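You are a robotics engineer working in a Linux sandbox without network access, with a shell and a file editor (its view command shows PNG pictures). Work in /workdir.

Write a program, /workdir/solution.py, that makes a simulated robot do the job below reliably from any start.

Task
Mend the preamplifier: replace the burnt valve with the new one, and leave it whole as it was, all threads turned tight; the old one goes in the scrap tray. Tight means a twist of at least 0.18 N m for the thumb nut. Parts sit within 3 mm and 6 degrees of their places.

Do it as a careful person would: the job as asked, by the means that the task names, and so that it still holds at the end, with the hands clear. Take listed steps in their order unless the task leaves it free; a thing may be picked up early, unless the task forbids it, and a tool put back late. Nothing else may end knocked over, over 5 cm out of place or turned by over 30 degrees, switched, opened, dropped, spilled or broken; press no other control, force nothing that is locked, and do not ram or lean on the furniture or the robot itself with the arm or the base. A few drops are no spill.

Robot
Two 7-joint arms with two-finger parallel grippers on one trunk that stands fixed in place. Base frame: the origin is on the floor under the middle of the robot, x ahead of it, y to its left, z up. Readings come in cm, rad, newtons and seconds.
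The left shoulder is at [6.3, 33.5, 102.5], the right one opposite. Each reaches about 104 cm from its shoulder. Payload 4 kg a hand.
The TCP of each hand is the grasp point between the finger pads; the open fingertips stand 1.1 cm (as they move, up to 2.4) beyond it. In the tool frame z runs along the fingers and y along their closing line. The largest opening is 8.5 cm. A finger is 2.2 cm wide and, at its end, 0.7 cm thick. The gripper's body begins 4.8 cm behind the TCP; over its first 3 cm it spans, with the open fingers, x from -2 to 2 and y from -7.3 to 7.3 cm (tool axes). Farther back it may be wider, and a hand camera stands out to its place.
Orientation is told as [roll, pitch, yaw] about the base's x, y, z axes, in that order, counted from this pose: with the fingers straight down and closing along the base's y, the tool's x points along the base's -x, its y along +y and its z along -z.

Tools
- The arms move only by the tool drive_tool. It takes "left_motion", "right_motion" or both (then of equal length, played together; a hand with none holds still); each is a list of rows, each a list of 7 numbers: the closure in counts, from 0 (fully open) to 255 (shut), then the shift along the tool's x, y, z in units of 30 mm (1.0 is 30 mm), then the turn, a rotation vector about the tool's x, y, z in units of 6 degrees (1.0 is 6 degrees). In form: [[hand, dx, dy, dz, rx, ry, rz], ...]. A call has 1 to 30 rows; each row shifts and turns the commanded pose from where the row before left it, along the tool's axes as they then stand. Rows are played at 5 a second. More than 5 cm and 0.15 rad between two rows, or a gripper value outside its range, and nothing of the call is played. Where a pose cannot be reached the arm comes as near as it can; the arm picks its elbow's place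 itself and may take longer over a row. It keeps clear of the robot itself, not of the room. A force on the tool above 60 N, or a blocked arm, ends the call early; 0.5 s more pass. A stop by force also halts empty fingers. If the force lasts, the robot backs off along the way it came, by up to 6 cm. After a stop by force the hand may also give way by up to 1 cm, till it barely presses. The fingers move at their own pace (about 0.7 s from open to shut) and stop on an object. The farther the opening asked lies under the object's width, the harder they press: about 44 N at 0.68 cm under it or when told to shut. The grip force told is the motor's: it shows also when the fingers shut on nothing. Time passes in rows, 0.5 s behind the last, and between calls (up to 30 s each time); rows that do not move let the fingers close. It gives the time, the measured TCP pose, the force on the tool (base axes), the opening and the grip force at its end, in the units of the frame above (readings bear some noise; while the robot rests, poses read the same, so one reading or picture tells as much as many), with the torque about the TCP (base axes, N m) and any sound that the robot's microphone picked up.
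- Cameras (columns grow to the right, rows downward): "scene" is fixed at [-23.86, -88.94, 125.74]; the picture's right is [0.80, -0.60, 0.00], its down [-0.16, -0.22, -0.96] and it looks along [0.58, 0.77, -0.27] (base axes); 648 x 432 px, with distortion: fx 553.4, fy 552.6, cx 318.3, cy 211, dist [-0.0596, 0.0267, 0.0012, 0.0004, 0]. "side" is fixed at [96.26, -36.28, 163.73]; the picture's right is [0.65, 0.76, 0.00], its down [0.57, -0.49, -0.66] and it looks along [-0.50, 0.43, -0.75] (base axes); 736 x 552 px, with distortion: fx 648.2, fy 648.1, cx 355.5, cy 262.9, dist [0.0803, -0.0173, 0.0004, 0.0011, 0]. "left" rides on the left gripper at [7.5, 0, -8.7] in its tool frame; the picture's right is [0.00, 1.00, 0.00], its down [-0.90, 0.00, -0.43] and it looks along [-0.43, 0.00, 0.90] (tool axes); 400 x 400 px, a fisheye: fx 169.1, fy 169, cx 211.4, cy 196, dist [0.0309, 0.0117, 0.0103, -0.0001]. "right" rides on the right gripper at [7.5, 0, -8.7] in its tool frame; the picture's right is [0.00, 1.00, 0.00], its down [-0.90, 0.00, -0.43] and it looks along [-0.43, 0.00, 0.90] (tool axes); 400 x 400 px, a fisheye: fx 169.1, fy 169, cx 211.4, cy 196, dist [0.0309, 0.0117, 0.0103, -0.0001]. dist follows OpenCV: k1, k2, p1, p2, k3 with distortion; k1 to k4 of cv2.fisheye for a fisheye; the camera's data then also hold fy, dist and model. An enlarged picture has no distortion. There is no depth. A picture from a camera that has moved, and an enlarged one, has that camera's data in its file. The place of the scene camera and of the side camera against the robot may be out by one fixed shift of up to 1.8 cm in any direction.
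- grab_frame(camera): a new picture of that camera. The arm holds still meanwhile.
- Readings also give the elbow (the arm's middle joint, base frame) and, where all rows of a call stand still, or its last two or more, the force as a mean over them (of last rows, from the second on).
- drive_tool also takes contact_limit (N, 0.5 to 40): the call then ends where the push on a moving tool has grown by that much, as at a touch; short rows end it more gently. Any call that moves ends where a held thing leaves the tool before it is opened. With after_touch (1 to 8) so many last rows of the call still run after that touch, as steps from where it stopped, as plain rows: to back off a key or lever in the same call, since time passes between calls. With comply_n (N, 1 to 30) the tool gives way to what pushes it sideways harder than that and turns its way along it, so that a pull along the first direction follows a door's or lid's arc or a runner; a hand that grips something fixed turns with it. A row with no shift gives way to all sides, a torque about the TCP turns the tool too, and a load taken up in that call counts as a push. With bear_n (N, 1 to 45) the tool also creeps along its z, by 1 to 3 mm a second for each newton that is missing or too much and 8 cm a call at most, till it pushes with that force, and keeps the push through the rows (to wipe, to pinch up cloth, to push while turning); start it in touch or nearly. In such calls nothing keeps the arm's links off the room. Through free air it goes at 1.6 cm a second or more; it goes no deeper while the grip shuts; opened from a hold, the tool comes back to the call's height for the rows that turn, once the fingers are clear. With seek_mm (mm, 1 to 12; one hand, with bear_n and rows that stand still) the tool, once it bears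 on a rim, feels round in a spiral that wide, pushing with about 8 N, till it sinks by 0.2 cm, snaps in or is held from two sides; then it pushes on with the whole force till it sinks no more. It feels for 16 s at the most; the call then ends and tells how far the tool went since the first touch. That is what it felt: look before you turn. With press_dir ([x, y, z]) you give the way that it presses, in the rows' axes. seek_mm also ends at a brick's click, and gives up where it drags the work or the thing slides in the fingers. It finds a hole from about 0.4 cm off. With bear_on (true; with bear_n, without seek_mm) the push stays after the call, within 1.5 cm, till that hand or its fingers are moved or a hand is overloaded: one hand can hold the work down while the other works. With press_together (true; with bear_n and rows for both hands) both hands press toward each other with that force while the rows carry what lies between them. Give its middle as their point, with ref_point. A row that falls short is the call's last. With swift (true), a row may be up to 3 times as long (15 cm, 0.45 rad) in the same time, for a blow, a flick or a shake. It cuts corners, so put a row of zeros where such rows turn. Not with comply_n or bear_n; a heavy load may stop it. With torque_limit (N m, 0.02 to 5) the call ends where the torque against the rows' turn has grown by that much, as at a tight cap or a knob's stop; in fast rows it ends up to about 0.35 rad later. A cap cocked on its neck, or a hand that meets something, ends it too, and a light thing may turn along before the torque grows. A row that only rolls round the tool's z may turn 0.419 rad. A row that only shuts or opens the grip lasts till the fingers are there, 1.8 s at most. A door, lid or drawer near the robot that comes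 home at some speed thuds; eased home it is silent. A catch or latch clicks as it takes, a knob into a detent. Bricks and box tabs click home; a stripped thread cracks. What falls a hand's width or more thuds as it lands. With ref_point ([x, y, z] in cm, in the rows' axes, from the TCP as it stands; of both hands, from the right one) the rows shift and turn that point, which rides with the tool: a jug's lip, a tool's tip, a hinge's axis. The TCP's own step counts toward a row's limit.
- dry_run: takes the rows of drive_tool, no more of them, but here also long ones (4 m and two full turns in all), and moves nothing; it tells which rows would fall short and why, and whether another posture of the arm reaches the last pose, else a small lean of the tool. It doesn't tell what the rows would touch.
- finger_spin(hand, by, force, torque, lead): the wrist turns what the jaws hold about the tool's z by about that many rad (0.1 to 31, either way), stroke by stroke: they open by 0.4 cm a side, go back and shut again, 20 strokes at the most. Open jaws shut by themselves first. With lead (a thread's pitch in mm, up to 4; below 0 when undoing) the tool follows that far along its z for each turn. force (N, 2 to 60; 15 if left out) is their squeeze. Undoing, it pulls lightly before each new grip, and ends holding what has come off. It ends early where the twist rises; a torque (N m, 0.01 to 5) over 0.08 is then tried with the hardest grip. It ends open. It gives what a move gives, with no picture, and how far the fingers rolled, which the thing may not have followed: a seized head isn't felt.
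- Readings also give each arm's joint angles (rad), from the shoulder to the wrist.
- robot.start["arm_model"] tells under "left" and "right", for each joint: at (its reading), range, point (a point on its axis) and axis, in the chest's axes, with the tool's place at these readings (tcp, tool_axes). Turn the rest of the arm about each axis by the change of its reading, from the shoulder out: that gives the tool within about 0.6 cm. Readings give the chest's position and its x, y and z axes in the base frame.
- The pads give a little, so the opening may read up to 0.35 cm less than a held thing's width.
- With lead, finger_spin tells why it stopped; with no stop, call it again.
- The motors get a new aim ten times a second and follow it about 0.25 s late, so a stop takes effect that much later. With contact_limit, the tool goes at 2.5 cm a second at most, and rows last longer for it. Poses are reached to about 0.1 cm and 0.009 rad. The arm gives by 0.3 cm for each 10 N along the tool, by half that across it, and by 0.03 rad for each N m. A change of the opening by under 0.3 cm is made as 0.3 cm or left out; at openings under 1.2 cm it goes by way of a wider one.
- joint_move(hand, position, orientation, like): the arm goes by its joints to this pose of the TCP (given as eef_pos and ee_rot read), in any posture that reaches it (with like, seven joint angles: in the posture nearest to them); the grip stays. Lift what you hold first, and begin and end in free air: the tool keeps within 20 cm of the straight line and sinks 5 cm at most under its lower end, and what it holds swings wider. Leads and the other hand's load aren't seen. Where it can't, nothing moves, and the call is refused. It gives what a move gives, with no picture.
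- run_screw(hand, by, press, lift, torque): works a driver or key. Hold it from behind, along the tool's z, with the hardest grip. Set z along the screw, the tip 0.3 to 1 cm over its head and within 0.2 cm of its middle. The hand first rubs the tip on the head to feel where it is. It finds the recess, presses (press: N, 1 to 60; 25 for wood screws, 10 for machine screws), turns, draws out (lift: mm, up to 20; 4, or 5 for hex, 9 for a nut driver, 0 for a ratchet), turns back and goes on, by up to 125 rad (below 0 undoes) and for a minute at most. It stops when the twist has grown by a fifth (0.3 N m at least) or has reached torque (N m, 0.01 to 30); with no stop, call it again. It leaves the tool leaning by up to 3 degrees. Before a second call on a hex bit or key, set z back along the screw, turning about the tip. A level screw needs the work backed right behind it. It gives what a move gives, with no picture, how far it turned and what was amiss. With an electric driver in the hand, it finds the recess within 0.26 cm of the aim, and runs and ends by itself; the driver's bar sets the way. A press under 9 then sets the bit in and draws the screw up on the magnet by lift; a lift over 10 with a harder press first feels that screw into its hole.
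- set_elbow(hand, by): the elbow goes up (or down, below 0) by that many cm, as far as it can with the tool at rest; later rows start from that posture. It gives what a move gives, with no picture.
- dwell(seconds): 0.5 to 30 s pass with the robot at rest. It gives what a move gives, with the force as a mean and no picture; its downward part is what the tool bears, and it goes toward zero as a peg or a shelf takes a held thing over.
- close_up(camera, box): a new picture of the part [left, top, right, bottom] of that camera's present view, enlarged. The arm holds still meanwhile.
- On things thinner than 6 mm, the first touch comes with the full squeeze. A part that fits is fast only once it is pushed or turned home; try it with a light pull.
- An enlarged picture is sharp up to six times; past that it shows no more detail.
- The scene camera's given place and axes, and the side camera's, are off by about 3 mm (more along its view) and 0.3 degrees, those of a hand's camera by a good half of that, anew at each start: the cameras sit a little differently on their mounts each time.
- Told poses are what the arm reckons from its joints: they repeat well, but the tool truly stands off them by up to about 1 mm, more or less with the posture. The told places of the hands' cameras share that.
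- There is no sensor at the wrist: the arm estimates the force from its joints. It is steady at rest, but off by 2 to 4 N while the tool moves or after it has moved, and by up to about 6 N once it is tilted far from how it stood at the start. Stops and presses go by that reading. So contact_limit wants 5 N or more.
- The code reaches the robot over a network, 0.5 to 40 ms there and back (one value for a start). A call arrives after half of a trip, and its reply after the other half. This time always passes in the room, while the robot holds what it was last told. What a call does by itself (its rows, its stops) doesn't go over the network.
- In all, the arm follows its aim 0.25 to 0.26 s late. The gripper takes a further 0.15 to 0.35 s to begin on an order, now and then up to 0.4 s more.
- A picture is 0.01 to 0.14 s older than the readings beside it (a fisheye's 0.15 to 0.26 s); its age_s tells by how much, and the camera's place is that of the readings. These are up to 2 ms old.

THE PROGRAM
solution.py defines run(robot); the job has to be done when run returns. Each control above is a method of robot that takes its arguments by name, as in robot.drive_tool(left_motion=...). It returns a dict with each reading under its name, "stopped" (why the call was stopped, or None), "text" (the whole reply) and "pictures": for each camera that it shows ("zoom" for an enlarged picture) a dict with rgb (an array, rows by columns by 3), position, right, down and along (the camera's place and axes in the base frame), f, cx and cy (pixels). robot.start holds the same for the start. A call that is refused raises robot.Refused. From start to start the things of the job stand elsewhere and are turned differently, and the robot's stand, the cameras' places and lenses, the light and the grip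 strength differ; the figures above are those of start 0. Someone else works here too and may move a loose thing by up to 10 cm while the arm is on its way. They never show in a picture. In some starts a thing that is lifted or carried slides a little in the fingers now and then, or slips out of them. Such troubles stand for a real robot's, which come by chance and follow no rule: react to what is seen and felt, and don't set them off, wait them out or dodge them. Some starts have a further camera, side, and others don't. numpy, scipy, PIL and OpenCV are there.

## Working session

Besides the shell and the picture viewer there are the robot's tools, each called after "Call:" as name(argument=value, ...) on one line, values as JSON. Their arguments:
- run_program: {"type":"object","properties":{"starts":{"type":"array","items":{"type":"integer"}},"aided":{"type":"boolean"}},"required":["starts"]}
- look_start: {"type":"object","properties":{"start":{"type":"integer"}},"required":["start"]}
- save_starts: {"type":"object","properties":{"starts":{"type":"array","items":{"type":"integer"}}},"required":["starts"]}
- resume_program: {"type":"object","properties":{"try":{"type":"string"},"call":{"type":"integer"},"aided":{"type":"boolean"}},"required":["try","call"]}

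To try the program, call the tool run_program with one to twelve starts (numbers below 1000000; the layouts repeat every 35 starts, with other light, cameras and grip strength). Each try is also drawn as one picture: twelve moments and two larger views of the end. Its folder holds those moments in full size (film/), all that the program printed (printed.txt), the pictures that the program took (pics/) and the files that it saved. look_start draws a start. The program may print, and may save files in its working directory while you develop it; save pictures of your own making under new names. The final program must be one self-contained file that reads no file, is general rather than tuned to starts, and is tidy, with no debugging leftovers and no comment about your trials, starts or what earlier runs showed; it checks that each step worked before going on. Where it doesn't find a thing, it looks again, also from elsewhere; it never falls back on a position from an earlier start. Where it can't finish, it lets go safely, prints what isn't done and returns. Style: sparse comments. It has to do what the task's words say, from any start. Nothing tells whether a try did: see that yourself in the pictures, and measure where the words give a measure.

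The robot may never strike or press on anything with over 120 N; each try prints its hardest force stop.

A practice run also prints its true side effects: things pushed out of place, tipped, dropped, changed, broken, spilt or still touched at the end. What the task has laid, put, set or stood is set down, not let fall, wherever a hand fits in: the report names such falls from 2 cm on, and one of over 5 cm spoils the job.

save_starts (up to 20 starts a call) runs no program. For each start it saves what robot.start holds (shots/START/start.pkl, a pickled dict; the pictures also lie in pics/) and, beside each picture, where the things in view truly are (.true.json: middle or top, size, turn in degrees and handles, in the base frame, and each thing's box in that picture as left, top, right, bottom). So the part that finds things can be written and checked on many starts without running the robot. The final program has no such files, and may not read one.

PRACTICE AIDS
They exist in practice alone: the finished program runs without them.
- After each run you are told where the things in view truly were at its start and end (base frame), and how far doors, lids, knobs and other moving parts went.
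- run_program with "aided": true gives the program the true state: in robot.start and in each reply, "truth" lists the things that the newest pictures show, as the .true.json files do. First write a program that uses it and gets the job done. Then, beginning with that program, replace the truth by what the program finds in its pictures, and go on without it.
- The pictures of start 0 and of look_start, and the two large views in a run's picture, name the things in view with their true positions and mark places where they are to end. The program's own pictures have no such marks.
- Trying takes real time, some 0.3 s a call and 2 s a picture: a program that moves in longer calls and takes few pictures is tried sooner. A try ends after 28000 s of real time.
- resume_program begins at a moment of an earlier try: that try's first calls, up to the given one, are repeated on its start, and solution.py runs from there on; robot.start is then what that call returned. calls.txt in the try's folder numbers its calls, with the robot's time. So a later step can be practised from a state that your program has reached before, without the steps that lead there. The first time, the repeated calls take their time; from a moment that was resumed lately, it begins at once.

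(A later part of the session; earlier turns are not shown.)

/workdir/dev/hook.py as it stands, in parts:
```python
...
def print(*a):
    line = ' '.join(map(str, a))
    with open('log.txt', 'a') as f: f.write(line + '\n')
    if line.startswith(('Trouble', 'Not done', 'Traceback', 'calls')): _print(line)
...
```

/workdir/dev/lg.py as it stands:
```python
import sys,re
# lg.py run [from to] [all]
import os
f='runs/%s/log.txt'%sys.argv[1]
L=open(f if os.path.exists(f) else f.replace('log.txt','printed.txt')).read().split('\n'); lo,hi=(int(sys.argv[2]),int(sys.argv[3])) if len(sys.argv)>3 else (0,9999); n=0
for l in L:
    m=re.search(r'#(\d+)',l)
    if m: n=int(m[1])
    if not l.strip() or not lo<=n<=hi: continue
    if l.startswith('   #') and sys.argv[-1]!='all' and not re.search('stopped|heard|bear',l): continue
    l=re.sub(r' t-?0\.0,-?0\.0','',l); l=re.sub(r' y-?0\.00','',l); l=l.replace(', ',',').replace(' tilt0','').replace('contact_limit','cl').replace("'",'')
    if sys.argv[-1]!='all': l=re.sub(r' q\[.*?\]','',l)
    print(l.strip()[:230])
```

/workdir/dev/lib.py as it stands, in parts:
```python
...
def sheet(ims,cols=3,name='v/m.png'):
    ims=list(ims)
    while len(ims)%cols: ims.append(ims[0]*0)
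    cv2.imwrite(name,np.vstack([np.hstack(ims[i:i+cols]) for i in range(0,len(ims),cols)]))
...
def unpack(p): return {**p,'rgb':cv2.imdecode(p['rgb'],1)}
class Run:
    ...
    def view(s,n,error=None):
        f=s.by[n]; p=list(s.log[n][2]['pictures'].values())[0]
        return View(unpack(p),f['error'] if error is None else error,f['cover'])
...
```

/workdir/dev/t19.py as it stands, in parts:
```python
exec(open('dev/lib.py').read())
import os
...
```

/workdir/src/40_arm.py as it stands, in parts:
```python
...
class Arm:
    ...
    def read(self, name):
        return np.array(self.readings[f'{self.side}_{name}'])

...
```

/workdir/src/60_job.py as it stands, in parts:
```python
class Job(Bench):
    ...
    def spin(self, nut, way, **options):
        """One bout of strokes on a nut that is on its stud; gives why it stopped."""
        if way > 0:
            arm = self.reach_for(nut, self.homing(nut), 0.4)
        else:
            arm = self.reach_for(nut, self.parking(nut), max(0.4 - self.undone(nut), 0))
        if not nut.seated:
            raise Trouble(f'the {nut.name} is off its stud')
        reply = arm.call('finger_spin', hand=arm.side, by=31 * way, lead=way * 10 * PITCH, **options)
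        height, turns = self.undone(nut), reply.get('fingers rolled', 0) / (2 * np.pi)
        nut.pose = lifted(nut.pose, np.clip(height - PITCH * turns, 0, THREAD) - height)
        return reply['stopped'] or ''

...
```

```bash
cd /workdir && python dev/ev.py 035 | grep -E "==|spins"; python dev/ev.py 030 | grep -E "==|spins"; grep -h finge runs/035_start21/log.txt | cut -c1-330 | sed 's/ q\[[^]]*\]//'; ls runs/035_start21 | grep -v fit_
```

```text
== runs/035_start13
   spins -14.4 -14.4 -11.3O -13.9 -13.9 -13.9O 15.01 15.01 8.29T 0.733T 15.18 15.18 8.221T 0.035T
== runs/035_start17
   spins -14.1 -14.1 -10.9O -13.6 -13.6 -13.6O 14.48 14.48 9.111T 5.271T 14.48 14.48 9.564T 0.175T
== runs/035_start19
   spins -14.1 -13.9 -10.8O -13.6 -13.6 -13.6O
== runs/035_start20
   spins -13.9 -13.9 -10.8O -13.4 -13.4 -13.4 14.48 14.48 10.01T 0.384T 14.66 14.66 9.285T 2.321T
== runs/035_start21
   spins -13.9 -13.9 -10.8T -13.4 -13.4 -13.4O 14.66 14.66 9.477T 11.53 2.723T 0.768T 14.66 14.66 9.303T 2.356T
== runs/035_start23
   spins -14.1 -14.1 -10.9O -13.4 -13.4 -13.4O 14.83 14.83 11.90T 0.175T 14.83 14.83 8.116T 0.82T
== runs/035_start26
   spins -13.6 -13.6 -13.6O -14.1 -13.9 -10.8T 14.48 14.48 9.111T 5.288T 15.18 14.13 9.198T 0.192T
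== runs/035_start28
   spins -14.1 -13.9 -10.9O -13.4 -13.4 -13.4
== runs/035_start29
   spins -13.6 -13.6 -13.6O -13.7 -13.7 -13.7O 14.48 14.48 10.00T 0.367T 15.18 14.13 9.233T 1.571T
== runs/035_start30
   spins -13.9 -13.7 -10.6O -14.1 -14.1 -14.1O 14.48 14.48 10.01T 1.937T 15.01 13.96 9.023T 0.367T
== runs/035_start33
   spins -13.6 -13.6 -13.4O -13.9 -13.9 -10.8O
== runs/035_start9
   spins -13.7 -13.7 -13.7 -14.1 -14.1 -14.1 14.66 14.66 9.058T 0.192T 15.18 14.13 9.215T 0.384T
== runs/030_start1
   spins -13.7 -13.6 -10.6T -14.1 -14.1 -13.6 14.48 14.48 9.128T 2.339T 15.18 14.13 9.215T 0.384T
== runs/030_start15
   spins -14.3 -14.3 -14.3O -14.1 -14.6 -11.5O 15.70 15.18 7.575T 2.827T 16.23 15.70 6.772T 0.192T
== runs/030_start16
   spins -14.4 -14.4 -11.3O -14.1 -14.1 -11.1T 14.66 14.66 9.285T 2.094T 14.83 14.83 8.133T 2.286T
== runs/030_start17
   spins -14.1 -14.1 -11.0T -13.6 -13.6 -13.6O 14.48 14.48 10.01T 1.937T
== runs/030_start19
   spins -14.1 -13.9 -10.8O -13.6 -13.6 -10.4O 14.31 14.31 10.28T 0.785T 14.31 14.31 9.599T 0.663T
== runs/030_start22
   spins -13.4 -13.4 -13.4 -13.9 -13.9 -10.8O 14.31 14.31 9.599T 0.384T 15.18 14.13 9.407T 4.73T
== runs/030_start24
   spins -14.3 -14.3 -11.1O -13.7 -13.7 -10.6O 14.66 14.66 9.285T 0.209T 14.83 14.83 8.57T 0.035T
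== runs/030_start27
   spins -14.3 -14.3 -11.1O -13.7 -13.7 -13.7O 15.18 15.18 8.447T 0.384T 15.01 15.01 8.29T 0.035T
== runs/030_start29
   spins -13.6 -13.6 -13.6 -13.7 -13.7 -13.7O
== runs/030_start31
   spins -13.7 -13.7 -10.6T -14.1 -14.1 -14.1O 14.66 14.66 8.604T 0.384T 15.18 14.13 9.215T 0.367T
== runs/030_start34
   spins -13.6 -13.6 -13.6 -13.7 -13.7 -13.7 14.13 14.48 9.774T 0.384T 16.75 16.58 5.096T 0.384T
== runs/030_start4
   spins -14.1 -14.1 -14.1O -13.6 -13.6 -13.6 14.66 14.66 9.058T 2.094T 14.66 14.66 8.604T 0.384T
   #79 l finge n0 {'by': -31} p[54.65, 10.73, 92.85] w3.87 F[-1.1, -3.6, -0.3] fingers rolled=-13.963
   #98 l finge n0 {'by': -31} p[54.65, 10.72, 92.83] w3.81 F[-2.9, -1.1, 0.0] fingers rolled=-13.963
   #117 l finge n0 {'by': -31} p[54.63, 10.72, 92.8] w3.81 F[-0.1, -2.4, 1.5] stopped=the twist at the wrist rose to the torque asked for fingers rolled=-10.821
   #155 l finge n0 {'by': -31} p[53.44, -5.61, 92.81] w3.87 F[-0.2, -0.1, 0.8] fingers rolled=-13.439
   #173 l finge n0 {'by': -31} p[53.41, -5.64, 92.91] w3.84 F[0.1, -1.5, -0.8] fingers rolled=-13.439
   #192 l finge n0 {'by': -31} p[53.43, -5.55, 93.46] w2.55 F[-1.6, -0.9, -0.8] stopped=it has come off its thread and is still held fingers rolled=-13.439
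Trouble: the left nut left the fingers.
   #688 l finge n0 {'by': 31} p[54.53, 10.75, 93.06] w3.87 F[-1.5, -1.6, -0.1] fingers rolled=14.661
   #706 l finge n0 {'by': 31} p[54.62, 10.71, 92.78] w3.81 F[-0.2, -3.3, 0.4] fingers rolled=14.661
   #723 l finge n0 {'by': 31} p[54.59, 10.77, 92.65] w3.93 F[1.1, -3.5, -0.9] stopped=the twist at the wrist rose to the torque asked for fingers rolled=9.477
   #741 l finge n0 {'by': 31} p[54.6, 10.74, 92.58] w3.93 F[-1.1, -2.2, -0.3] fingers rolled=11.537
   #757 l finge n0 {'by': 31} p[54.6, 10.81, 92.69] w3.93 F[-0.9, -0.7, 0.1] stopped=the twist at the wrist rose to the torque asked for fingers rolled=2.723
   #774 l finge n0 {'by': 31} p[54.61, 10.68, 92.64] w3.93 F[0.5, -0.4, -0.9] stopped=the twist at the wrist rose to the torque asked for fingers rolled=0.768
   #841 l finge n0 {'by': 31} p[53.43, -5.6, 93.14] w3.81 F[-2.1, -1.3, -1.2] fingers rolled=14.661
   #856 l finge n0 {'by': 31} p[53.41, -5.62, 92.86] w3.84 F[-1.3, -1.1, -1.6] fingers rolled=14.661
   #873 l finge n0 {'by': 31} p[53.43, -5.61, 92.66] w3.93 F[-0.5, -3.1, -2.0] stopped=the twist at the wrist rose to the torque asked for fingers rolled=9.303
   #889 l finge n0 {'by': 31} p[53.37, -5.6, 92.6] w3.63 F[-1.3, -2.8, 0.6] stopped=the twist at the wrist rose to the torque asked for fingers rolled=2.356
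calls.txt
film
film.png
fits.pkl
log.pkl
log.txt
pics
printed.txt
solution.py
```

```bash
cd /workdir && cat dev/lib.py && python - <<'E'
exec(open('dev/lib.py').read())
r=Run('035_start21')
for n,(c,k,rep) in enumerate(r.log):
    if c=='finger_spin' and k['by']>0:
        print(n,k,rep['text'][:700].replace('\n',' | ')); print([ (t['centre'],t.get('yaw')) for t in rep.get('truth',[]) if t['name']=='thumb nut'])
E
```

```text
import pickle,sys,glob,time
for _f in sorted(glob.glob('/workdir/src/*.py')): exec(compile(open(_f).read(),_f,'exec'))
def overlay(view,outline,T,label='',size=500):
    s=size/view.rgb.shape[1]
    im=cv2.resize(view.rgb[...,::-1],None,fx=s,fy=s,interpolation=cv2.INTER_CUBIC)
    m=cv2.resize(view.mask(),im.shape[1::-1])
    im[(m>.2)&(m<.8)]=(255,0,255)
    if outline is not None:
        for p in (trace(view,outline,T)[0]+.5)*s-.5:
            if np.abs(p).max()<5000: cv2.circle(im,(int(p[0]*16),int(p[1]*16)),16,(0,255,0),-1,cv2.LINE_AA,4)
    cv2.putText(im,label,(3,14),0,.5,(0,255,255),1)
    out=np.zeros((size,size,3),np.uint8); out[:im.shape[0]]=im[:size]
    return out
def sheet(ims,cols=3,name='v/m.png'):
    ims=list(ims)
    while len(ims)%cols: ims.append(ims[0]*0)
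    cv2.imwrite(name,np.vstack([np.hstack(ims[i:i+cols]) for i in range(0,len(ims),cols)]))
def show(T): return '%s yaw %.2f tilt %.2f,%.2f'%(np.round(T[:3,3],3),np.degrees(yaw_of(T)),*np.degrees(T[:2,2]))
def unpack(p): return {**p,'rgb':cv2.imdecode(p['rgb'],1)}
class Run:
    def __init__(s,name):
        s.log=pickle.load(open(f'/workdir/runs/{name}/log.pkl','rb')); s.fits=pickle.load(open(f'/workdir/runs/{name}/fits.pkl','rb')); s.by={f['n']:f for f in s.fits}
    def view(s,n,error=None):
        f=s.by[n]; p=list(s.log[n][2]['pictures'].values())[0]
        return View(unpack(p),f['error'] if error is None else error,f['cover'])
    def truth(s,n,name): return [t for t in s.log[n][2].get('truth') or [] if t['name']==name and 'centre' in t]
def score(v,edges,T,blur=1.0):
    px,nr,_=trace(v,lambda e:edges,T)
    return np.log1p(v.edge_strength(px[None],nr[None,:,::-1]*(1,-1),blur)/.03).mean()
def peaks(xs,ys,k=3):
    ys=np.array(ys); i=[j for j in range(1,len(ys)-1) if ys[j]>ys[j-1] and ys[j]>=ys[j+1]]; i.sort(key=lambda j:-ys[j])
    return ' '.join('%.2f(%.1f)'%(xs[j],ys[j]) for j in i[:k])
688 {'hand': 'left', 'by': 31, 'lead': 1.0, 'force': 20, 'torque': 0.5} time_s: 1229.0 | left_eef_pos: [54.53, 10.75, 93.06] | left_ee_rot: [0.005, 0.01, -0.604] | left_force: [-1.5, -1.6, -0.1] | left_mean force: [-1.39, -1.63, -0.05] | left_ft_torque: [0.19, -0.09, 0.05] | left_gripper_width: 3.87 | left_grip_force: 0.0 | left_joint angles: [-0.005, 0.791, -0.862, 1.326, 0.6, 1.3, 2.875] | left_elbow: [35.58, 33.9, 132.4] | right_eef_pos: [50.23, -39.47, 115.49] | right_ee_rot: [0.002, 0.004, -2.14] | right_force: [1.9, 0.6, -0.3] | right_mean force: [1.72, 0.67, -0.2] | right_ft_torque: [0.01, 0.33, 0.12] | right_gripper_width: 4.65 | right_grip_force: 0.0 | right_joint angles: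 [-0.168, 0.326, -0.026, 1.114, 0.005, 1.7, 1.145] | right_elbow: [19.19, -35.81, 142.31] | chest position: [-0.01, -0.01
[([54.6, 10.7, 91.0], 98.0), ([48.5, -14.2, 77.7], -154.0)]
706 {'hand': 'left', 'by': 31, 'lead': 1.0, 'force': 20, 'torque': 0.5} time_s: 1307.5 | left_eef_pos: [54.62, 10.71, 92.78] | left_ee_rot: [0.0, -0.009, -0.593] | left_force: [-0.2, -3.3, 0.4] | left_mean force: [-0.31, -3.39, 0.46] | left_ft_torque: [0.36, 0.07, 0.1] | left_gripper_width: 3.81 | left_grip_force: 0.0 | left_joint angles: [-0.026, 0.792, -0.885, 1.351, 0.614, 1.271, 2.854] | left_elbow: [35.6, 34.59, 132.41] | right_eef_pos: [50.23, -39.47, 115.49] | right_ee_rot: [0.002, 0.004, -2.14] | right_force: [2.0, -0.5, -0.7] | right_mean force: [2.01, -0.63, -0.82] | right_ft_torque: [0.15, 0.17, -0.02] | right_gripper_width: 4.65 | right_grip_force: 0.1 | right_joint angles: [-0.168, 0.326, -0.028, 1.114, 0.005, 1.7, 1.145] | right_elbow: [19.19, -35.81, 142.31] | chest position: [-0.01, 
[([54.6, 10.7, 90.8], -12.0), ([48.5, -14.2, 77.7], -154.0)]
723 {'hand': 'left', 'by': 31, 'lead': 1.0, 'force': 20, 'torque': 0.5} time_s: 1378.4 | left_eef_pos: [54.59, 10.77, 92.65] | left_ee_rot: [0.002, -0.005, 1.955] | left_force: [1.1, -3.5, -0.9] | left_mean force: [0.58, -3.35, -0.69] | left_ft_torque: [0.4, 0.2, 0.21] | left_gripper_width: 3.93 | left_grip_force: 0.0 | left_joint angles: [0.278, 0.653, -0.265, 1.353, 0.176, 1.164, 0.625] | left_elbow: [30.59, 26.6, 135.99] | right_eef_pos: [50.23, -39.47, 115.49] | right_ee_rot: [0.002, 0.004, -2.14] | right_force: [1.3, -1.1, -0.6] | right_mean force: [1.32, -1.34, -0.63] | right_ft_torque: [0.33, 0.17, -0.06] | right_gripper_width: 4.65 | right_grip_force: 0.0 | right_joint angles: [-0.168, 0.326, -0.028, 1.114, 0.005, 1.7, 1.145] | right_elbow: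 [19.19, -35.81, 142.31] | chest position: [-0.01, -
[([54.6, 10.7, 90.6], 179.0), ([48.5, -14.2, 77.7], -154.0)]
741 {'hand': 'left', 'by': 31, 'lead': 1.0, 'force': 20, 'torque': 0.5} time_s: 1458.8 | left_eef_pos: [54.6, 10.74, 92.58] | left_ee_rot: [-0.002, 0.005, -0.558] | left_force: [-1.1, -2.2, -0.3] | left_mean force: [-1.4, -2.06, -0.59] | left_ft_torque: [0.36, -0.09, 0.2] | left_gripper_width: 3.93 | left_grip_force: 0.0 | left_joint angles: [-0.017, 0.801, -0.878, 1.335, 0.611, 1.288, 2.824] | left_elbow: [35.87, 34.29, 132.12] | right_eef_pos: [50.23, -39.47, 115.49] | right_ee_rot: [0.002, 0.004, -2.14] | right_force: [2.5, 1.4, -1.1] | right_mean force: [2.55, 1.35, -1.0] | right_ft_torque: [-0.12, 0.32, -0.03] | right_gripper_width: 4.65 | right_grip_force: 0.0 | right_joint angles: [-0.168, 0.326, -0.028, 1.114, 0.005, 1.7, 1.145] | right_elbow: [19.19, -35.81, 142.31] | chest position: [-0.01
[([54.6, 10.7, 90.6], 173.0), ([48.5, -14.2, 77.7], -154.0)]
757 {'hand': 'left', 'by': 31, 'lead': 1.0, 'force': 20, 'torque': 0.5} time_s: 1512.7 | left_eef_pos: [54.6, 10.81, 92.69] | left_ee_rot: [0.005, 0.002, 1.754] | left_force: [-0.9, -0.7, 0.1] | left_mean force: [-1.11, -1.25, 0.23] | left_ft_torque: [0.07, -0.03, 0.16] | left_gripper_width: 3.93 | left_grip_force: 0.1 | left_joint angles: [0.239, 0.66, -0.326, 1.351, 0.211, 1.169, 0.803] | left_elbow: [31.01, 27.49, 135.89] | right_eef_pos: [50.23, -39.47, 115.49] | right_ee_rot: [0.002, 0.004, -2.14] | right_force: [1.8, 0.5, -1.0] | right_mean force: [1.82, 0.57, -1.02] | right_ft_torque: [-0.1, 0.23, -0.09] | right_gripper_width: 4.65 | right_grip_force: 0.0 | right_joint angles: [-0.168, 0.326, -0.028, 1.114, 0.005, 1.7, 1.145] | right_elbow: [19.19, -35.81, 142.31] | chest position: [-0.01, -0
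[([54.6, 10.7, 90.6], 171.0), ([48.5, -14.2, 77.7], -154.0)]
774 {'hand': 'left', 'by': 31, 'lead': 1.0, 'force': 20, 'torque': 0.5} time_s: 1540.8 | left_eef_pos: [54.61, 10.68, 92.64] | left_ee_rot: [-0.004, 0.0, 1.775] | left_force: [0.5, -0.4, -0.9] | left_mean force: [0.32, -0.26, -1.04] | left_ft_torque: [0.05, 0.04, 0.22] | left_gripper_width: 3.93 | left_grip_force: 0.0 | left_joint angles: [0.25, 0.656, -0.316, 1.356, 0.211, 1.161, 0.778] | left_elbow: [30.8, 27.18, 136.0] | right_eef_pos: [50.23, -39.47, 115.49] | right_ee_rot: [0.002, 0.004, -2.14] | right_force: [1.9, 0.7, -1.0] | right_mean force: [1.94, 0.7, -0.96] | right_ft_torque: [-0.02, 0.39, -0.03] | right_gripper_width: 4.65 | right_grip_force: 0.0 | right_joint angles: [-0.168, 0.326, -0.028, 1.114, 0.005, 1.7, 1.145] | right_elbow: [19.19, -35.81, 142.31] | chest position: [-0.01, -0.01
[([54.6, 10.7, 90.6], 171.0), ([48.5, -14.2, 77.7], -154.0)]
841 {'hand': 'left', 'by': 31, 'lead': 1.0, 'force': 20, 'torque': 0.5} time_s: 1670.7 | left_eef_pos: [53.43, -5.6, 93.14] | left_ee_rot: [0.0, 0.007, -0.6] | left_force: [-2.1, -1.3, -1.2] | left_mean force: [-2.23, -1.31, -1.13] | left_ft_torque: [0.18, -0.21, 0.12] | left_gripper_width: 3.81 | left_grip_force: 0.0 | left_joint angles: [0.401, 0.925, -0.735, 0.96, 0.569, 1.436, 2.752] | left_elbow: [37.01, 20.59, 128.18] | right_eef_pos: [50.23, -39.47, 115.49] | right_ee_rot: [0.002, 0.004, -2.14] | right_force: [1.6, -0.6, -2.2] | right_mean force: [1.68, -0.6, -1.93] | right_ft_torque: [0.24, 0.07, -0.25] | right_gripper_width: 4.65 | right_grip_force: 0.0 | right_joint angles: [-0.168, 0.326, -0.028, 1.114, 0.005, 1.7, 1.143] | right_elbow: [19.19, -35.81, 142.31] | chest position: [-0.01, -0
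[([54.6, 10.7, 90.6], 171.0), ([53.4, -5.6, 91.0], 33.0)]
856 {'hand': 'left', 'by': 31, 'lead': 1.0, 'force': 20, 'torque': 0.5} time_s: 1747.2 | left_eef_pos: [53.41, -5.62, 92.86] | left_ee_rot: [-0.002, -0.009, -0.604] | left_force: [-1.3, -1.1, -1.6] | left_mean force: [-1.19, -1.11, -1.58] | left_ft_torque: [0.12, -0.05, 0.15] | left_gripper_width: 3.84 | left_grip_force: 0.0 | left_joint angles: [0.393, 0.915, -0.731, 0.993, 0.567, 1.401, 2.749] | left_elbow: [36.81, 21.0, 128.49] | right_eef_pos: [50.23, -39.47, 115.49] | right_ee_rot: [0.002, 0.004, -2.14] | right_force: [1.8, -1.1, -1.5] | right_mean force: [1.79, -1.1, -1.63] | right_ft_torque: [0.24, 0.2, 0.01] | right_gripper_width: 4.65 | right_grip_force: 0.1 | right_joint angles: [-0.168, 0.326, -0.028, 1.114, 0.005, 1.7, 1.143] | right_elbow: [19.19, -35.81, 142.31] | chest position: [-0.0
[([54.6, 10.7, 90.6], 171.0), ([53.4, -5.6, 90.8], -88.0)]
873 {'hand': 'left', 'by': 31, 'lead': 1.0, 'force': 20, 'torque': 0.5} time_s: 1817.4 | left_eef_pos: [53.43, -5.61, 92.66] | left_ee_rot: [-0.002, -0.003, 2.225] | left_force: [-0.5, -3.1, -2.0] | left_mean force: [-0.47, -3.1, -1.97] | left_ft_torque: [0.36, 0.01, 0.16] | left_gripper_width: 3.93 | left_grip_force: 0.2 | left_joint angles: [0.628, 0.826, -0.129, 0.993, 0.099, 1.332, 0.178] | left_elbow: [31.28, 15.31, 131.1] | right_eef_pos: [50.23, -39.47, 115.49] | right_ee_rot: [0.002, 0.004, -2.14] | right_force: [0.7, -0.3, -1.3] | right_mean force: [0.57, -0.27, -1.23] | right_ft_torque: [0.1, 0.03, -0.08] | right_gripper_width: 4.65 | right_grip_force: 0.0 | right_joint angles: [-0.168, 0.326, -0.028, 1.114, 0.005, 1.7, 1.143] | right_elbow: [19.19, -35.81, 142.31] | chest position: [-0.01
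[([54.6, 10.7, 90.6], 171.0), ([53.4, -5.6, 90.6], 107.0)]
889 {'hand': 'left', 'by': 31, 'lead': 1.0, 'force': 20, 'torque': 0.5} time_s: 1866.9 | left_eef_pos: [53.37, -5.6, 92.6] | left_ee_rot: [-0.003, -0.002, 2.175] | left_force: [-1.3, -2.8, 0.6] | left_mean force: [-1.19, -2.76, 0.59] | left_ft_torque: [0.4, -0.09, 0.18] | left_gripper_width: 3.63 | left_grip_force: 0.0 | left_joint angles: [0.623, 0.824, -0.14, 0.998, 0.108, 1.325, 0.222] | left_elbow: [31.42, 15.49, 131.1] | right_eef_pos: [50.23, -39.47, 115.49] | right_ee_rot: [0.002, 0.004, -2.14] | right_force: [0.8, -0.2, -0.9] | right_mean force: [0.83, -0.2, -0.87] | right_ft_torque: [0.01, -0.09, 0.05] | right_gripper_width: 4.65 | right_grip_force: 0.1 | right_joint angles: [-0.168, 0.326, -0.028, 1.114, 0.005, 1.7, 1.143] | right_elbow: [19.19, -35.81, 142.31] | chest position: [-0.01, -0
[([54.6, 10.7, 90.6], 171.0), ([53.4, -5.6, 90.6], 105.0)]
```

```bash
cd /workdir && cat > dev/t21.py <<'E'
exec(open('dev/lib.py').read())
for d in sorted(sum([glob.glob('runs/'+g) for g in sys.argv[1:]],[])):
    r=Run(d[5:]); out=[]
    t0=[t for t in r.log[0][2].get('truth') or [] if t['name']=='thumb nut']
    for n,(c,k,rep) in enumerate(r.log):
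        if c=='finger_spin' and k['by']>0 and rep.get('truth'):
            p=np.array(rep[k['hand']+'_eef_pos']); ts=[t for t in rep['truth'] if t['name']=='thumb nut']
            if not ts: continue
            t=min(ts,key=lambda t:np.linalg.norm(t['centre']-p))
            if t['centre'][2]<90.7: out.append('%.1f%s:%d'%(rep['fingers rolled'],'T' if rep['stopped'] else '',t['yaw']))
            elif out and out[-1]!='|': out.append('|')
    print(d[5:],[t['yaw'] for t in t0],' '.join(out))
E
python dev/t21.py '02[01]*' '030*' '035*'; tail -5 runs/035_start21/printed.txt; python - <<'E'
exec(open('/workdir/dev/lib.py').read())
r=Run('035_start21'); print(r.log[-1][2].get('truth')); print(r.log[757][2]['text'][-600:]);print(r.log[741][2]['text'][-600:])
E
```

```text
020_start0 [-90.0, -90.0] 8.8T:98 0.2T:98 | 9.3T:-75 0.0T:-77
020_start12 [-91.0, -91.0] 9.3T:-76 0.0T:-80 | 8.9T:-140 0.2T:-143
020_start18 [-91.0, -91.0] 10.3T:148 0.0T:144 | 9.9T:163 1.0T:156
020_start25 [-44.0, -44.0] 8.3T:120 0.9T:118 | 7.5T:-88 0.4T:-93
020_start3 [-135.0, -135.0] 8.6T:31 0.0T:30 | 7.7T:120 2.5T:118
020_start32 [-90.0, -90.0] 9.9T:-77 0.4T:-78 | 8.2T:39 0.8T:38
021_start1 [-91.0, -91.0] 
021_start10 [-88.0, -88.0] 7.6T:-127 0.2T:-129 | 8.0T:-168 0.2T:-169
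021_start11 [-93.0, -93.0] 9.3T:9 0.2T:6 | 9.2T:51 1.6T:49
021_start13 [-44.0, -44.0] 
021_start14 [-89.0, -89.0] 9.1T:-52 0.8T:-54 | 9.2T:62 4.9T:58
021_start2 [-92.0, -92.0] 9.6T:50 0.2T:49 | 9.6T:-65 9.7T:-69
021_start4 [-92.0, -92.0] 9.9T:49 0.2T:46 | 9.3T:70 2.3T:67
021_start5 [-88.0, -88.0] 9.1T:175 0.8T:166 | 10.0T:-48 0.8T:-48
021_start6 [-92.0, -92.0] 9.9T:164 3.5T:134 | 9.6T:-59 3.2T:-60
021_start7 [-88.0, -88.0] 8.8T:96 0.3T:96 | 8.8T:-134 5.7T:-137
021_start8 [-91.0, -91.0] 9.6T:16 0.0T:15 | 9.2T:-151 0.4T:-152
021_start9 [-88.0, -88.0] 
030_start1 [-91.0, -91.0] 9.1T:159 2.3T:157 | 9.2T:161 0.4T:161
030_start15 [-134.0, -134.0] 7.6T:179 2.8T:177 | 6.8T:26 0.2T:25
030_start16 [-47.0, -47.0] 9.3T:120 2.1T:118 | 8.1T:-63 2.3T:-65
030_start17 [-92.0, -92.0] 10.0T:-49 1.9T:-51
030_start19 [-92.0, -92.0] 10.3T:31 0.8T:30 | 9.6T:87 0.7T:86
030_start22 [-92.0, -92.0] 9.6T:-92 0.4T:-94 | 9.4T:-176 4.7T:-179
030_start24 [-93.0, -93.0] 9.3T:141 0.2T:138 | 8.6T:104 0.0T:103
030_start27 [-45.0, -45.0] 8.4T:179 0.4T:178 | 8.3T:-70 0.0T:-75
030_start29 [-88.0, -88.0] 
030_start31 [-91.0, -91.0] 8.6T:-92 0.4T:-95 | 9.2T:27 0.4T:24
030_start34 [-87.0, -87.0] 9.8T:136 0.4T:136 | 5.1T:-134 0.4T:-136
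030_start4 [-92.0, -92.0] 9.1T:-107 2.1T:-108 | 8.6T:-138 0.4T:-139
035_start13 [-44.0, -44.0] 8.3T:-105 0.7T:-106 | 8.2T:-24 0.0T:-28
035_start17 [-92.0, -92.0] 9.1T:79 5.3T:75 | 9.6T:-78 0.2T:-80
035_start19 [-92.0, -92.0] 
035_start20 [-92.0, -92.0] 10.0T:88 0.4T:88 | 9.3T:-109 2.3T:-112
035_start21 [-94.0, -94.0] 9.5T:179 11.5:173 2.7T:171 0.8T:171 | 9.3T:107 2.4T:105
035_start23 [-89.0, -89.0] 11.9T:59 0.2T:59 | 8.1T:126 0.8T:125
035_start26 [-90.0, -90.0] 9.1T:164 5.3T:161 | 9.2T:-2 0.2T:-4
035_start28 [-89.0, -89.0] 
035_start29 [-88.0, -88.0] 10.0T:-133 0.4T:-134 | 9.2T:-166 1.6T:-170
035_start30 [-93.0, -93.0] 10.0T:87 1.9T:84 | 9.0T:-62 0.4T:-64
035_start33 [-89.0, -89.0] 
035_start9 [-88.0, -88.0] 9.1T:-30 0.2T:-31 | 9.2T:-149 0.4T:-151
Trouble INJECTED left nut at [-8.2  0.  18.5]
Trouble: the left nut left the fingers.
calls 904 real 2338 began 15:17:57
[{'name': 'preamplifier chassis', 'centre': [55.9, 2.4, 84.1], 'size': [24.0, 16.2, 14.4], 'yaw': -94.0, 'tilt': 0, 'foot_top_z': [76.9, 91.3]}, {'name': 'valve cage', 'centre': [54.0, 2.6, 85.4], 'size': [21.0, 5.6, 9.0], 'yaw': -94.0, 'tilt': 0, 'foot_top_z': [80.9, 89.8]}, {'name': 'valve', 'centre': [54.3, 7.0, 85.0], 'size': [3.1, 3.1, 7.8], 'yaw': -94.0, 'tilt': 0, 'foot_top_z': [81.1, 88.9]}, {'name': 'valve', 'centre': [54.0, 2.6, 85.0], 'size': [3.1, 3.1, 7.8], 'yaw': -94.0, 'tilt': 0, 'foot_top_z': [81.1, 88.9]}, {'name': 'valve', 'centre': [53.7, -1.9, 85.0], 'size': [3.1, 3.1, 7.8], 'yaw': -94.0, 'tilt': 0, 'foot_top_z': [81.1, 88.9]}, {'name': 'thumb nut', 'centre': [54.6, 10.7, 90.6], 'size': [2.6, 2.6, 1.6], 'yaw': 171.0, 'tilt': 0, 'foot_top_z': [89.8, 91.4]}, {'name': 'thumb nut', 'centre': [53.4, -5.6, 90.6], 'size': [2.6, 2.6, 1.6], 'yaw': 105.0, 'tilt': 0, 'foot_top_z': [89.8, 91.4]}, {'name':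 'burnt valve', 'centre': [50.4, -24.1, 78.8], 'size': [3.1, 3.1, 7.8], 'yaw': 58.0, 'tilt': 92, 'foot_top_z': [77.1, 80.6]}, {'name': 'scrap tray', 'top': [50.5, -24.5, 77.3], 'size': [10.9, 7.9], 'yaw': -94.0}, {'name': 'preamplifier leaflet', 'centre': [57.5, 61.3, 89.3], 'size': [42.0, 19.3, 26.5], 'yaw': -95.0, 'tilt': 0, 'foot_top_z': [76.0, 102.5]}, {'name': 'scrap tray', 'centre': [50.5, -24.5, 78.4], 'size': [11.5, 8.5, 3.0], 'yaw': -94.0, 'tilt': 0, 'foot_top_z': [76.9, 79.9]}, {'name': 'cable tester test button', 'centre': [74.2, 44.5, 80.7], 'handles': [[74.2, 44.5, 81.0]], 'moves': 'slides', 'axis': [0.0, 0.0, -1.0], 'now': -0.0, 'shut_open': [0.0, 0.2]}, {'name': 'drum sampler erase button', 'centre': [73.5, -47.5, 80.7], 'handles': [[73.5, -47.5, 81.0]], 'moves': 'slides', 'axis': [0.0, 0.0, -1.0], 'now': -0.0, 'shut_open': [0.0, 0.2]}, {'name': 'disc writer verify button', 'centre': [73.0, -30.3, 80.2], 'handles': [[73.0, -30.3, 80.5]], 'moves': 'slides', 'axis': [0.0, 0.0, -1.0], 'now': -0.0, 'shut_open': [0.0, 0.2]}, {'name': 'cassette deck power switch', 'centre': [75.9, 26.0, 83.5], 'handles': [[75.7, 26.0, 83.8]], 'moves': 'turns', 'axis': [0.0, 1.0, 0.0], 'pivot': [76.5, 26.0, 82.2], 'now': 0.0, 'shut_open': [0.0, 50.0]}, {'name': 'drum sampler play button', 'centre': [76.5, -47.5, 80.7], 'handles': [[76.5, -47.5, 81.0]], 'moves': 'slides', 'axis': [0.0, 0.0, -1.0], 'now': -0.0, 'shut_open': [0.0, 0.2]}]
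]
left_elbow: [31.01, 27.49, 135.89]
right_eef_pos: [50.23, -39.47, 115.49]
right_ee_rot: [0.002, 0.004, -2.14]
right_force: [1.8, 0.5, -1.0]
right_mean force: [1.82, 0.57, -1.02]
right_ft_torque: [-0.1, 0.23, -0.09]
right_gripper_width: 4.65
right_grip_force: 0.0
right_joint angles: [-0.168, 0.326, -0.028, 1.114, 0.005, 1.7, 1.145]
right_elbow: [19.19, -35.81, 142.31]
chest position: [-0.01, -0.01, 102.49]
chest axes: [[1.0, 0.0, 0.0], [0.0, 1.0, 0.0], [0.0, 0.0, 1.0]]
head pan, tilt: [-0.068, 0.883]
fingers rolled: 2.723
strokes: 5
stopped: the twist at the wrist rose to the torque asked for
t angles: [-0.017, 0.801, -0.878, 1.335, 0.611, 1.288, 2.824]
left_elbow: [35.87, 34.29, 132.12]
right_eef_pos: [50.23, -39.47, 115.49]
right_ee_rot: [0.002, 0.004, -2.14]
right_force: [2.5, 1.4, -1.1]
right_mean force: [2.55, 1.35, -1.0]
right_ft_torque: [-0.12, 0.32, -0.03]
right_gripper_width: 4.65
right_grip_force: 0.0
right_joint angles: [-0.168, 0.326, -0.028, 1.114, 0.005, 1.7, 1.145]
right_elbow: [19.19, -35.81, 142.31]
chest position: [-0.01, -0.01, 102.49]
chest axes: [[1.0, 0.0, 0.0], [0.0, 1.0, 0.0], [0.0, 0.0, 1.0]]
head pan, tilt: [-0.068, 0.883]
fingers rolled: 11.537
strokes: 6
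```

```bash
cd /workdir && grep -n -B8 -A3 "lies under" runs/035_start20/log.txt | sed 's/ q\[[^]]*\]//' | cut -c1-260; python - <<'E'
exec(open('/workdir/dev/lib.py').read())
# all feels: travel and force change
import collections
for d in sorted(glob.glob('runs/03[05]*')):
    r=Run(d[5:]); out=[]; last={}
    for n,(c,k,rep) in enumerate(r.log):
        h='left' if 'left_motion' in k else 'right' if 'right_motion' in k else None
        if h and k.get('contact_limit')==6.0 and rep['stopped'] and n+1<len(r.log) and r.log[n+1][1].get('contact_limit')==6.0:
            r2=r.log[n+1][2]; p=r.log[n-1][2]
            out.append('%d: z %.2f>%.2f>%.2f Fz %.1f>%.1f>%.1f%s'%(n,p[h+'_eef_pos'][2],rep[h+'_eef_pos'][2],r2[h+'_eef_pos'][2],p[h+'_force'][2],rep[h+'_force'][2],r2[h+'_force'][2],' seek' if 'seek_mm' in r.log[n+2][1] else ''))
    print(d[5:],' | '.join(out))
E
```

```text
203-   #226 l drive n1  p[55.26, 32.11, 87.13] w5.60 F[0.2, -1.2, -0.6]
204-  fit #228 sight_load [55.28, 32.17, 87.36] y-91.95 t-0.2,0.0 share [0.79, 0.79, 0.79] moved [-0.0, 0.03, 0.0] y0.00 t0.0,0.0 | valve cage err[-0.02, -0.03, -0.24] tilt0
205-   #229 l drive n1  p[55.22, 32.19, 87.21] w5.60 F[0.9, -0.3, -2.6]
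206-   #230 l drive n1  p[55.21, 32.21, 87.1] w5.60 F[1.0, 1.7, -2.3]
207-   #231 l drive n1  p[55.31, 32.13, 87.14] w5.60 F[-0.4, 0.8, -1.8]
208-   #232 l drive n1  p[55.2, 32.2, 87.06] w5.60 F[-0.4, 1.2, -3.5]
209-   #233 l drive n11 {'contact_limit': 6.0} p[55.22, 32.13, 86.63] w5.60 F[0.3, 0.6, 1.2] stopped=stopped in row 5 (left hand): the force on the tool changed by as much as was asked; the commanded pose now lies on the row's line, as far along as the tool go
210-   #234 l drive n9 {'contact_limit': 6.0} p[55.24, 32.13, 86.63] w5.60 F[0.4, -0.3, 0.4] stopped=stopped in row 3 (left hand): the force on the tool changed by as much as was asked; the commanded pose now lies on the row's line, as far along as the tool go
211:Trouble: something lies under the cage.
212-   #236 l drive n8  p[55.27, 32.2, 101.83] w5.60 F[0.1, 0.8, -0.5]
213-   #237 l drive n6  p[67.0, 31.83, 101.73] w5.60 F[-1.8, -0.4, -1.7]
214-   #238 l drive n1  p[67.09, 31.73, 101.78] w5.60 F[-1.0, -0.5, -1.2]
030_start1 
030_start15 388: z 94.43>93.63>91.00 Fz -0.9>-0.2>-0.1
030_start16 
030_start17 
030_start19 
030_start22 672: z 94.57>93.74>93.74 Fz -0.1>2.5>2.6 seek
030_start24 
030_start27 
030_start29 
030_start31 657: z 94.24>93.82>93.82 Fz -0.3>1.0>1.8 seek
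030_start34 823: z 94.53>93.70>93.66 Fz -0.6>1.2>0.2 seek
030_start4 
035_start13 
035_start17 
035_start19 
035_start20 233: z 87.06>86.63>86.63 Fz -3.5>1.2>0.4
035_start21 670: z 94.86>93.98>93.23 Fz -1.6>-1.2>0.6
035_start23 
035_start26 513: z 94.36>92.13>91.12 Fz -1.6>1.2>1.1 | 974: z 94.10>93.79>93.79 Fz -0.2>1.9>1.8 seek
035_start28 
035_start29 789: z 94.59>93.83>93.83 Fz 0.3>2.2>2.1 seek | 911: z 95.00>93.81>93.81 Fz 0.2>0.8>0.6 seek
035_start30 681: z 94.57>93.67>93.65 Fz -0.7>1.4>1.0 seek
035_start33 
035_start9 915: z 94.28>93.70>93.70 Fz -2.9>-0.3>0.0 seek
```

```bash
cd /workdir && python - <<'E'
exec(open('/workdir/dev/lib.py').read())
r=Run('035_start20')
for n in (228,233,234): 
    rep=r.log[n][2]
    print(n,[(t['name'],t.get('centre'),t.get('size'),t.get('tilt'),t.get('foot_top_z')) for t in rep.get('truth',[]) if t['name'] in('valve cage','thumb nut','preamplifier chassis')])
print(r.log[233][2]['text'][-900:])
print(r.log[234][2]['text'][-500:])
st=r.log[0][2]; ims=[unpack(p)['rgb'][...,::-1] for k,p in st['pictures'].items()]
print(list(st['pictures']))
v=r.view(228); 
sheet([cv2.resize(i,(700,int(700*i.shape[0]/i.shape[1])))[:466] for i in ims[:1]]+[cv2.resize(v.rgb[...,::-1],(700,700))[:466]],2)
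E
python dev/lg.py 035_start20 215 250 all | cut -c1-200
```

```text
228 [('preamplifier chassis', [61.2, 8.1, 84.1], [24.0, 16.2, 14.4], 0, [76.9, 91.3]), ('valve cage', [55.3, 32.2, 83.0], [21.0, 5.6, 9.0], 0, [78.5, 87.6]), ('thumb nut', [61.3, 27.4, 77.7], [2.6, 2.6, 1.6], 0, [76.9, 78.5]), ('thumb nut', [54.3, -8.9, 77.7], [2.6, 2.6, 1.6], 0, [76.9, 78.5])]
233 [('preamplifier chassis', [61.2, 8.1, 84.1], [24.0, 16.2, 14.4], 0, [76.9, 91.3]), ('valve cage', [55.2, 32.3, 81.4], [21.0, 5.6, 9.0], 0, [76.9, 85.9]), ('thumb nut', [61.3, 27.4, 77.7], [2.6, 2.6, 1.6], 0, [76.9, 78.5]), ('thumb nut', [54.3, -8.9, 77.7], [2.6, 2.6, 1.6], 0, [76.9, 78.5])]
234 [('preamplifier chassis', [61.2, 8.1, 84.1], [24.0, 16.2, 14.4], 0, [76.9, 91.3]), ('valve cage', [55.3, 32.3, 81.4], [21.0, 5.6, 9.0], 0, [76.9, 85.9]), ('thumb nut', [61.3, 27.4, 77.7], [2.6, 2.6, 1.6], 0, [76.9, 78.5]), ('thumb nut', [54.3, -8.9, 77.7], [2.6, 2.6, 1.6], 0, [76.9, 78.5])]
_pos: [55.22, 32.13, 86.63]
left_ee_rot: [0.002, -0.012, 1.536]
left_force: [0.3, 0.6, 1.2]
left_ft_torque: [0.01, 0.02, 0.0]
left_gripper_width: 5.6
left_grip_force: 42.4
left_joint angles: [-0.159, 0.642, -0.29, 1.6, 0.229, 0.934, 1.393]
left_elbow: [30.69, 37.48, 136.31]
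right_eef_pos: [50.06, -39.51, 115.46]
right_ee_rot: [0.004, 0.0, -2.141]
right_force: [-1.1, -0.3, -0.4]
right_ft_torque: [0.04, -0.17, 0.07]
right_gripper_width: 8.53
right_grip_force: 0.1
right_joint angles: [-0.175, 0.321, -0.038, 1.122, 0.014, 1.695, 1.138]
right_elbow: [18.98, -35.8, 142.41]
left joints allow a turn about the tool's z of: [2.269, -5.585]
chest position: [-0.01, 0.02, 102.46]
chest axes: [[1.0, 0.0, 0.0], [0.0, 1.0, 0.0], [0.0, 0.0, 1.0]]
stopped in row 5 (left hand): the force on the tool changed by as much as was asked; the commanded pose now lies on the row's line, as far along as the tool got
.05, -0.22, 0.08]
right_gripper_width: 8.53
right_grip_force: 0.1
right_joint angles: [-0.175, 0.321, -0.038, 1.122, 0.014, 1.695, 1.138]
right_elbow: [18.98, -35.8, 142.41]
left joints allow a turn about the tool's z of: [2.269, -5.585]
chest position: [-0.01, 0.02, 102.46]
chest axes: [[1.0, 0.0, 0.0], [0.0, 1.0, 0.0], [0.0, 0.0, 1.0]]
stopped in row 3 (left hand): the force on the tool changed by as much as was asked; the commanded pose now lies on the row's line, as far along as the tool got
['scene', 'right', 'left', 'side']
#215 l drive n1  p[59.35,8.15,93.21] w8.53 F[0.4,-1.1,-0.8] q[0.3,0.8,-0.3,1.1,0.2,1.3,1.0]
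#216 l drive n8 {cl: 8.0} p[59.37,8.11,89.47] w8.53 F[0.1,-0.3,0.4] q[0.3,0.8,-0.3,1.2,0.2,1.2,1.0]
#217 l drive n1  p[59.37,8.11,89.5] w5.60 F[0.5,-0.6,0.5] q[0.3,0.8,-0.3,1.2,0.2,1.2,1.0]
#218 l drive n8  p[59.36,8.09,92.52] w5.60 F[0.7,-0.6,-2.2] q[0.3,0.8,-0.3,1.1,0.2,1.3,1.0]
#219 l drive n5  p[59.35,8.09,101.64] w5.60 F[1.0,0.3,-3.0] q[0.3,0.7,-0.3,0.9,0.2,1.5,1.1]
#220 l drive n1  p[59.37,8.09,101.62] w5.60 F[0.7,0.4,-2.6] q[0.3,0.7,-0.3,0.9,0.2,1.5,1.1]
#221 l drive n13  p[55.26,32.2,101.81] w5.60 F[-1.1,0.2,-1.1] q[-0.2,0.5,-0.3,1.3,0.2,1.3,1.5]
#222 l drive n1  p[55.28,32.15,101.67] w5.60 F[-1.6,0.3,-1.7] q[-0.2,0.5,-0.3,1.3,0.2,1.3,1.5]
fit #224 sight_load [55.34,32.19,101.88] y-91.95 t0.0,0.4 share [0.77,0.76,0.76] moved [-0.04,-0.05,0.12] y-0.04 t0.4,0.0 | valve cage err[0.04,-0.01,-0.12]
#225 l drive n30 {cl: 8.0} p[55.27,32.26,87.2] w5.60 F[0.9,-0.6,0.7] q[-0.2,0.6,-0.3,1.6,0.2,0.9,1.4]
#226 l drive n1  p[55.26,32.11,87.13] w5.60 F[0.2,-1.2,-0.6] q[-0.2,0.6,-0.3,1.6,0.2,0.9,1.4]
fit #228 sight_load [55.28,32.17,87.36] y-91.95 t-0.2,0.0 share [0.79,0.79,0.79] moved [-0.0,0.03,0.0] | valve cage err[-0.02,-0.03,-0.24]
#229 l drive n1  p[55.22,32.19,87.21] w5.60 F[0.9,-0.3,-2.6] q[-0.2,0.6,-0.3,1.6,0.2,1.0,1.4]
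#230 l drive n1  p[55.21,32.21,87.1] w5.60 F[1.0,1.7,-2.3] q[-0.2,0.6,-0.3,1.6,0.2,0.9,1.4]
#231 l drive n1  p[55.31,32.13,87.14] w5.60 F[-0.4,0.8,-1.8] q[-0.2,0.6,-0.3,1.6,0.2,0.9,1.4]
#232 l drive n1  p[55.2,32.2,87.06] w5.60 F[-0.4,1.2,-3.5] q[-0.2,0.6,-0.3,1.6,0.2,0.9,1.4]
#233 l drive n11 {cl: 6.0} p[55.22,32.13,86.63] w5.60 F[0.3,0.6,1.2] q[-0.2,0.6,-0.3,1.6,0.2,0.9,1.4] stopped=stopped in row 5 (left hand): the force on the tool changed by as much as was asked; the c
#234 l drive n9 {cl: 6.0} p[55.24,32.13,86.63] w5.60 F[0.4,-0.3,0.4] q[-0.2,0.6,-0.3,1.6,0.2,0.9,1.4] stopped=stopped in row 3 (left hand): the force on the tool changed by as much as was asked; the c
Trouble: something lies under the cage.
#236 l drive n8  p[55.27,32.2,101.83] w5.60 F[0.1,0.8,-0.5] q[-0.2,0.5,-0.3,1.3,0.2,1.3,1.5]
#237 l drive n6  p[67.0,31.83,101.73] w5.60 F[-1.8,-0.4,-1.7] q[-0.1,0.8,-0.3,0.8,0.2,1.6,1.5]
#238 l drive n1  p[67.09,31.73,101.78] w5.60 F[-1.0,-0.5,-1.2] q[-0.1,0.8,-0.3,0.8,0.2,1.6,1.5]
fit #240 sight_load [67.14,31.87,100.98] y-91.77 t0.0,-0.2 share [0.97,0.97,0.97] moved [-0.08,-0.04,1.03] y-0.06 t-0.3,0.0 | valve cage err[0.04,-0.03,-0.12] tilt1
#241 l drive n28 {cl: 8.0} p[67.11,31.81,88.02] w5.60 F[-2.0,-0.1,-0.4] q[-0.1,0.9,-0.3,1.1,0.2,1.2,1.4]
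#242 l drive n1  p[66.99,31.68,88.19] w5.60 F[-0.4,0.5,-2.8] q[-0.1,0.9,-0.3,1.1,0.2,1.2,1.4]
fit #244 sight_load [67.04,31.81,87.3] y-91.75 t0.0,0.7 share [0.96,0.96,0.97] moved [-0.01,0.01,0.08] y-0.03 t0.9,0.0 | valve cage err[0.04,0.01,-0.2] tilt1
#245 l drive n1  p[66.96,31.68,88.21] w5.60 F[-0.3,-0.9,-2.7] q[-0.1,0.9,-0.3,1.1,0.2,1.2,1.4]
#246 l drive n1  p[67.07,31.68,88.22] w5.60 F[-1.0,0.0,-2.1] q[-0.1,0.9,-0.3,1.1,0.2,1.2,1.4]
#247 l drive n1  p[67.07,31.68,88.24] w5.60 F[-1.1,0.1,-2.2] q[-0.1,0.9,-0.3,1.1,0.2,1.2,1.4]
#248 l drive n1  p[67.07,31.68,88.26] w5.60 F[-1.0,0.1,-2.2] q[-0.1,0.9,-0.3,1.1,0.2,1.2,1.4]
#249 l drive n12 {cl: 6.0} p[67.05,31.69,86.63] w5.60 F[1.3,-2.0,-1.1] q[-0.1,0.9,-0.3,1.1,0.2,1.2,1.4] stopped=stopped in row 12 (left hand): the force on the tool changed by as much as was asked; th
#250 l drive n1  p[67.05,31.69,86.64] w8.53 F[1.4,-2.0,0.7] q[-0.1,0.9,-0.3,1.1,0.2,1.2,1.4]
```

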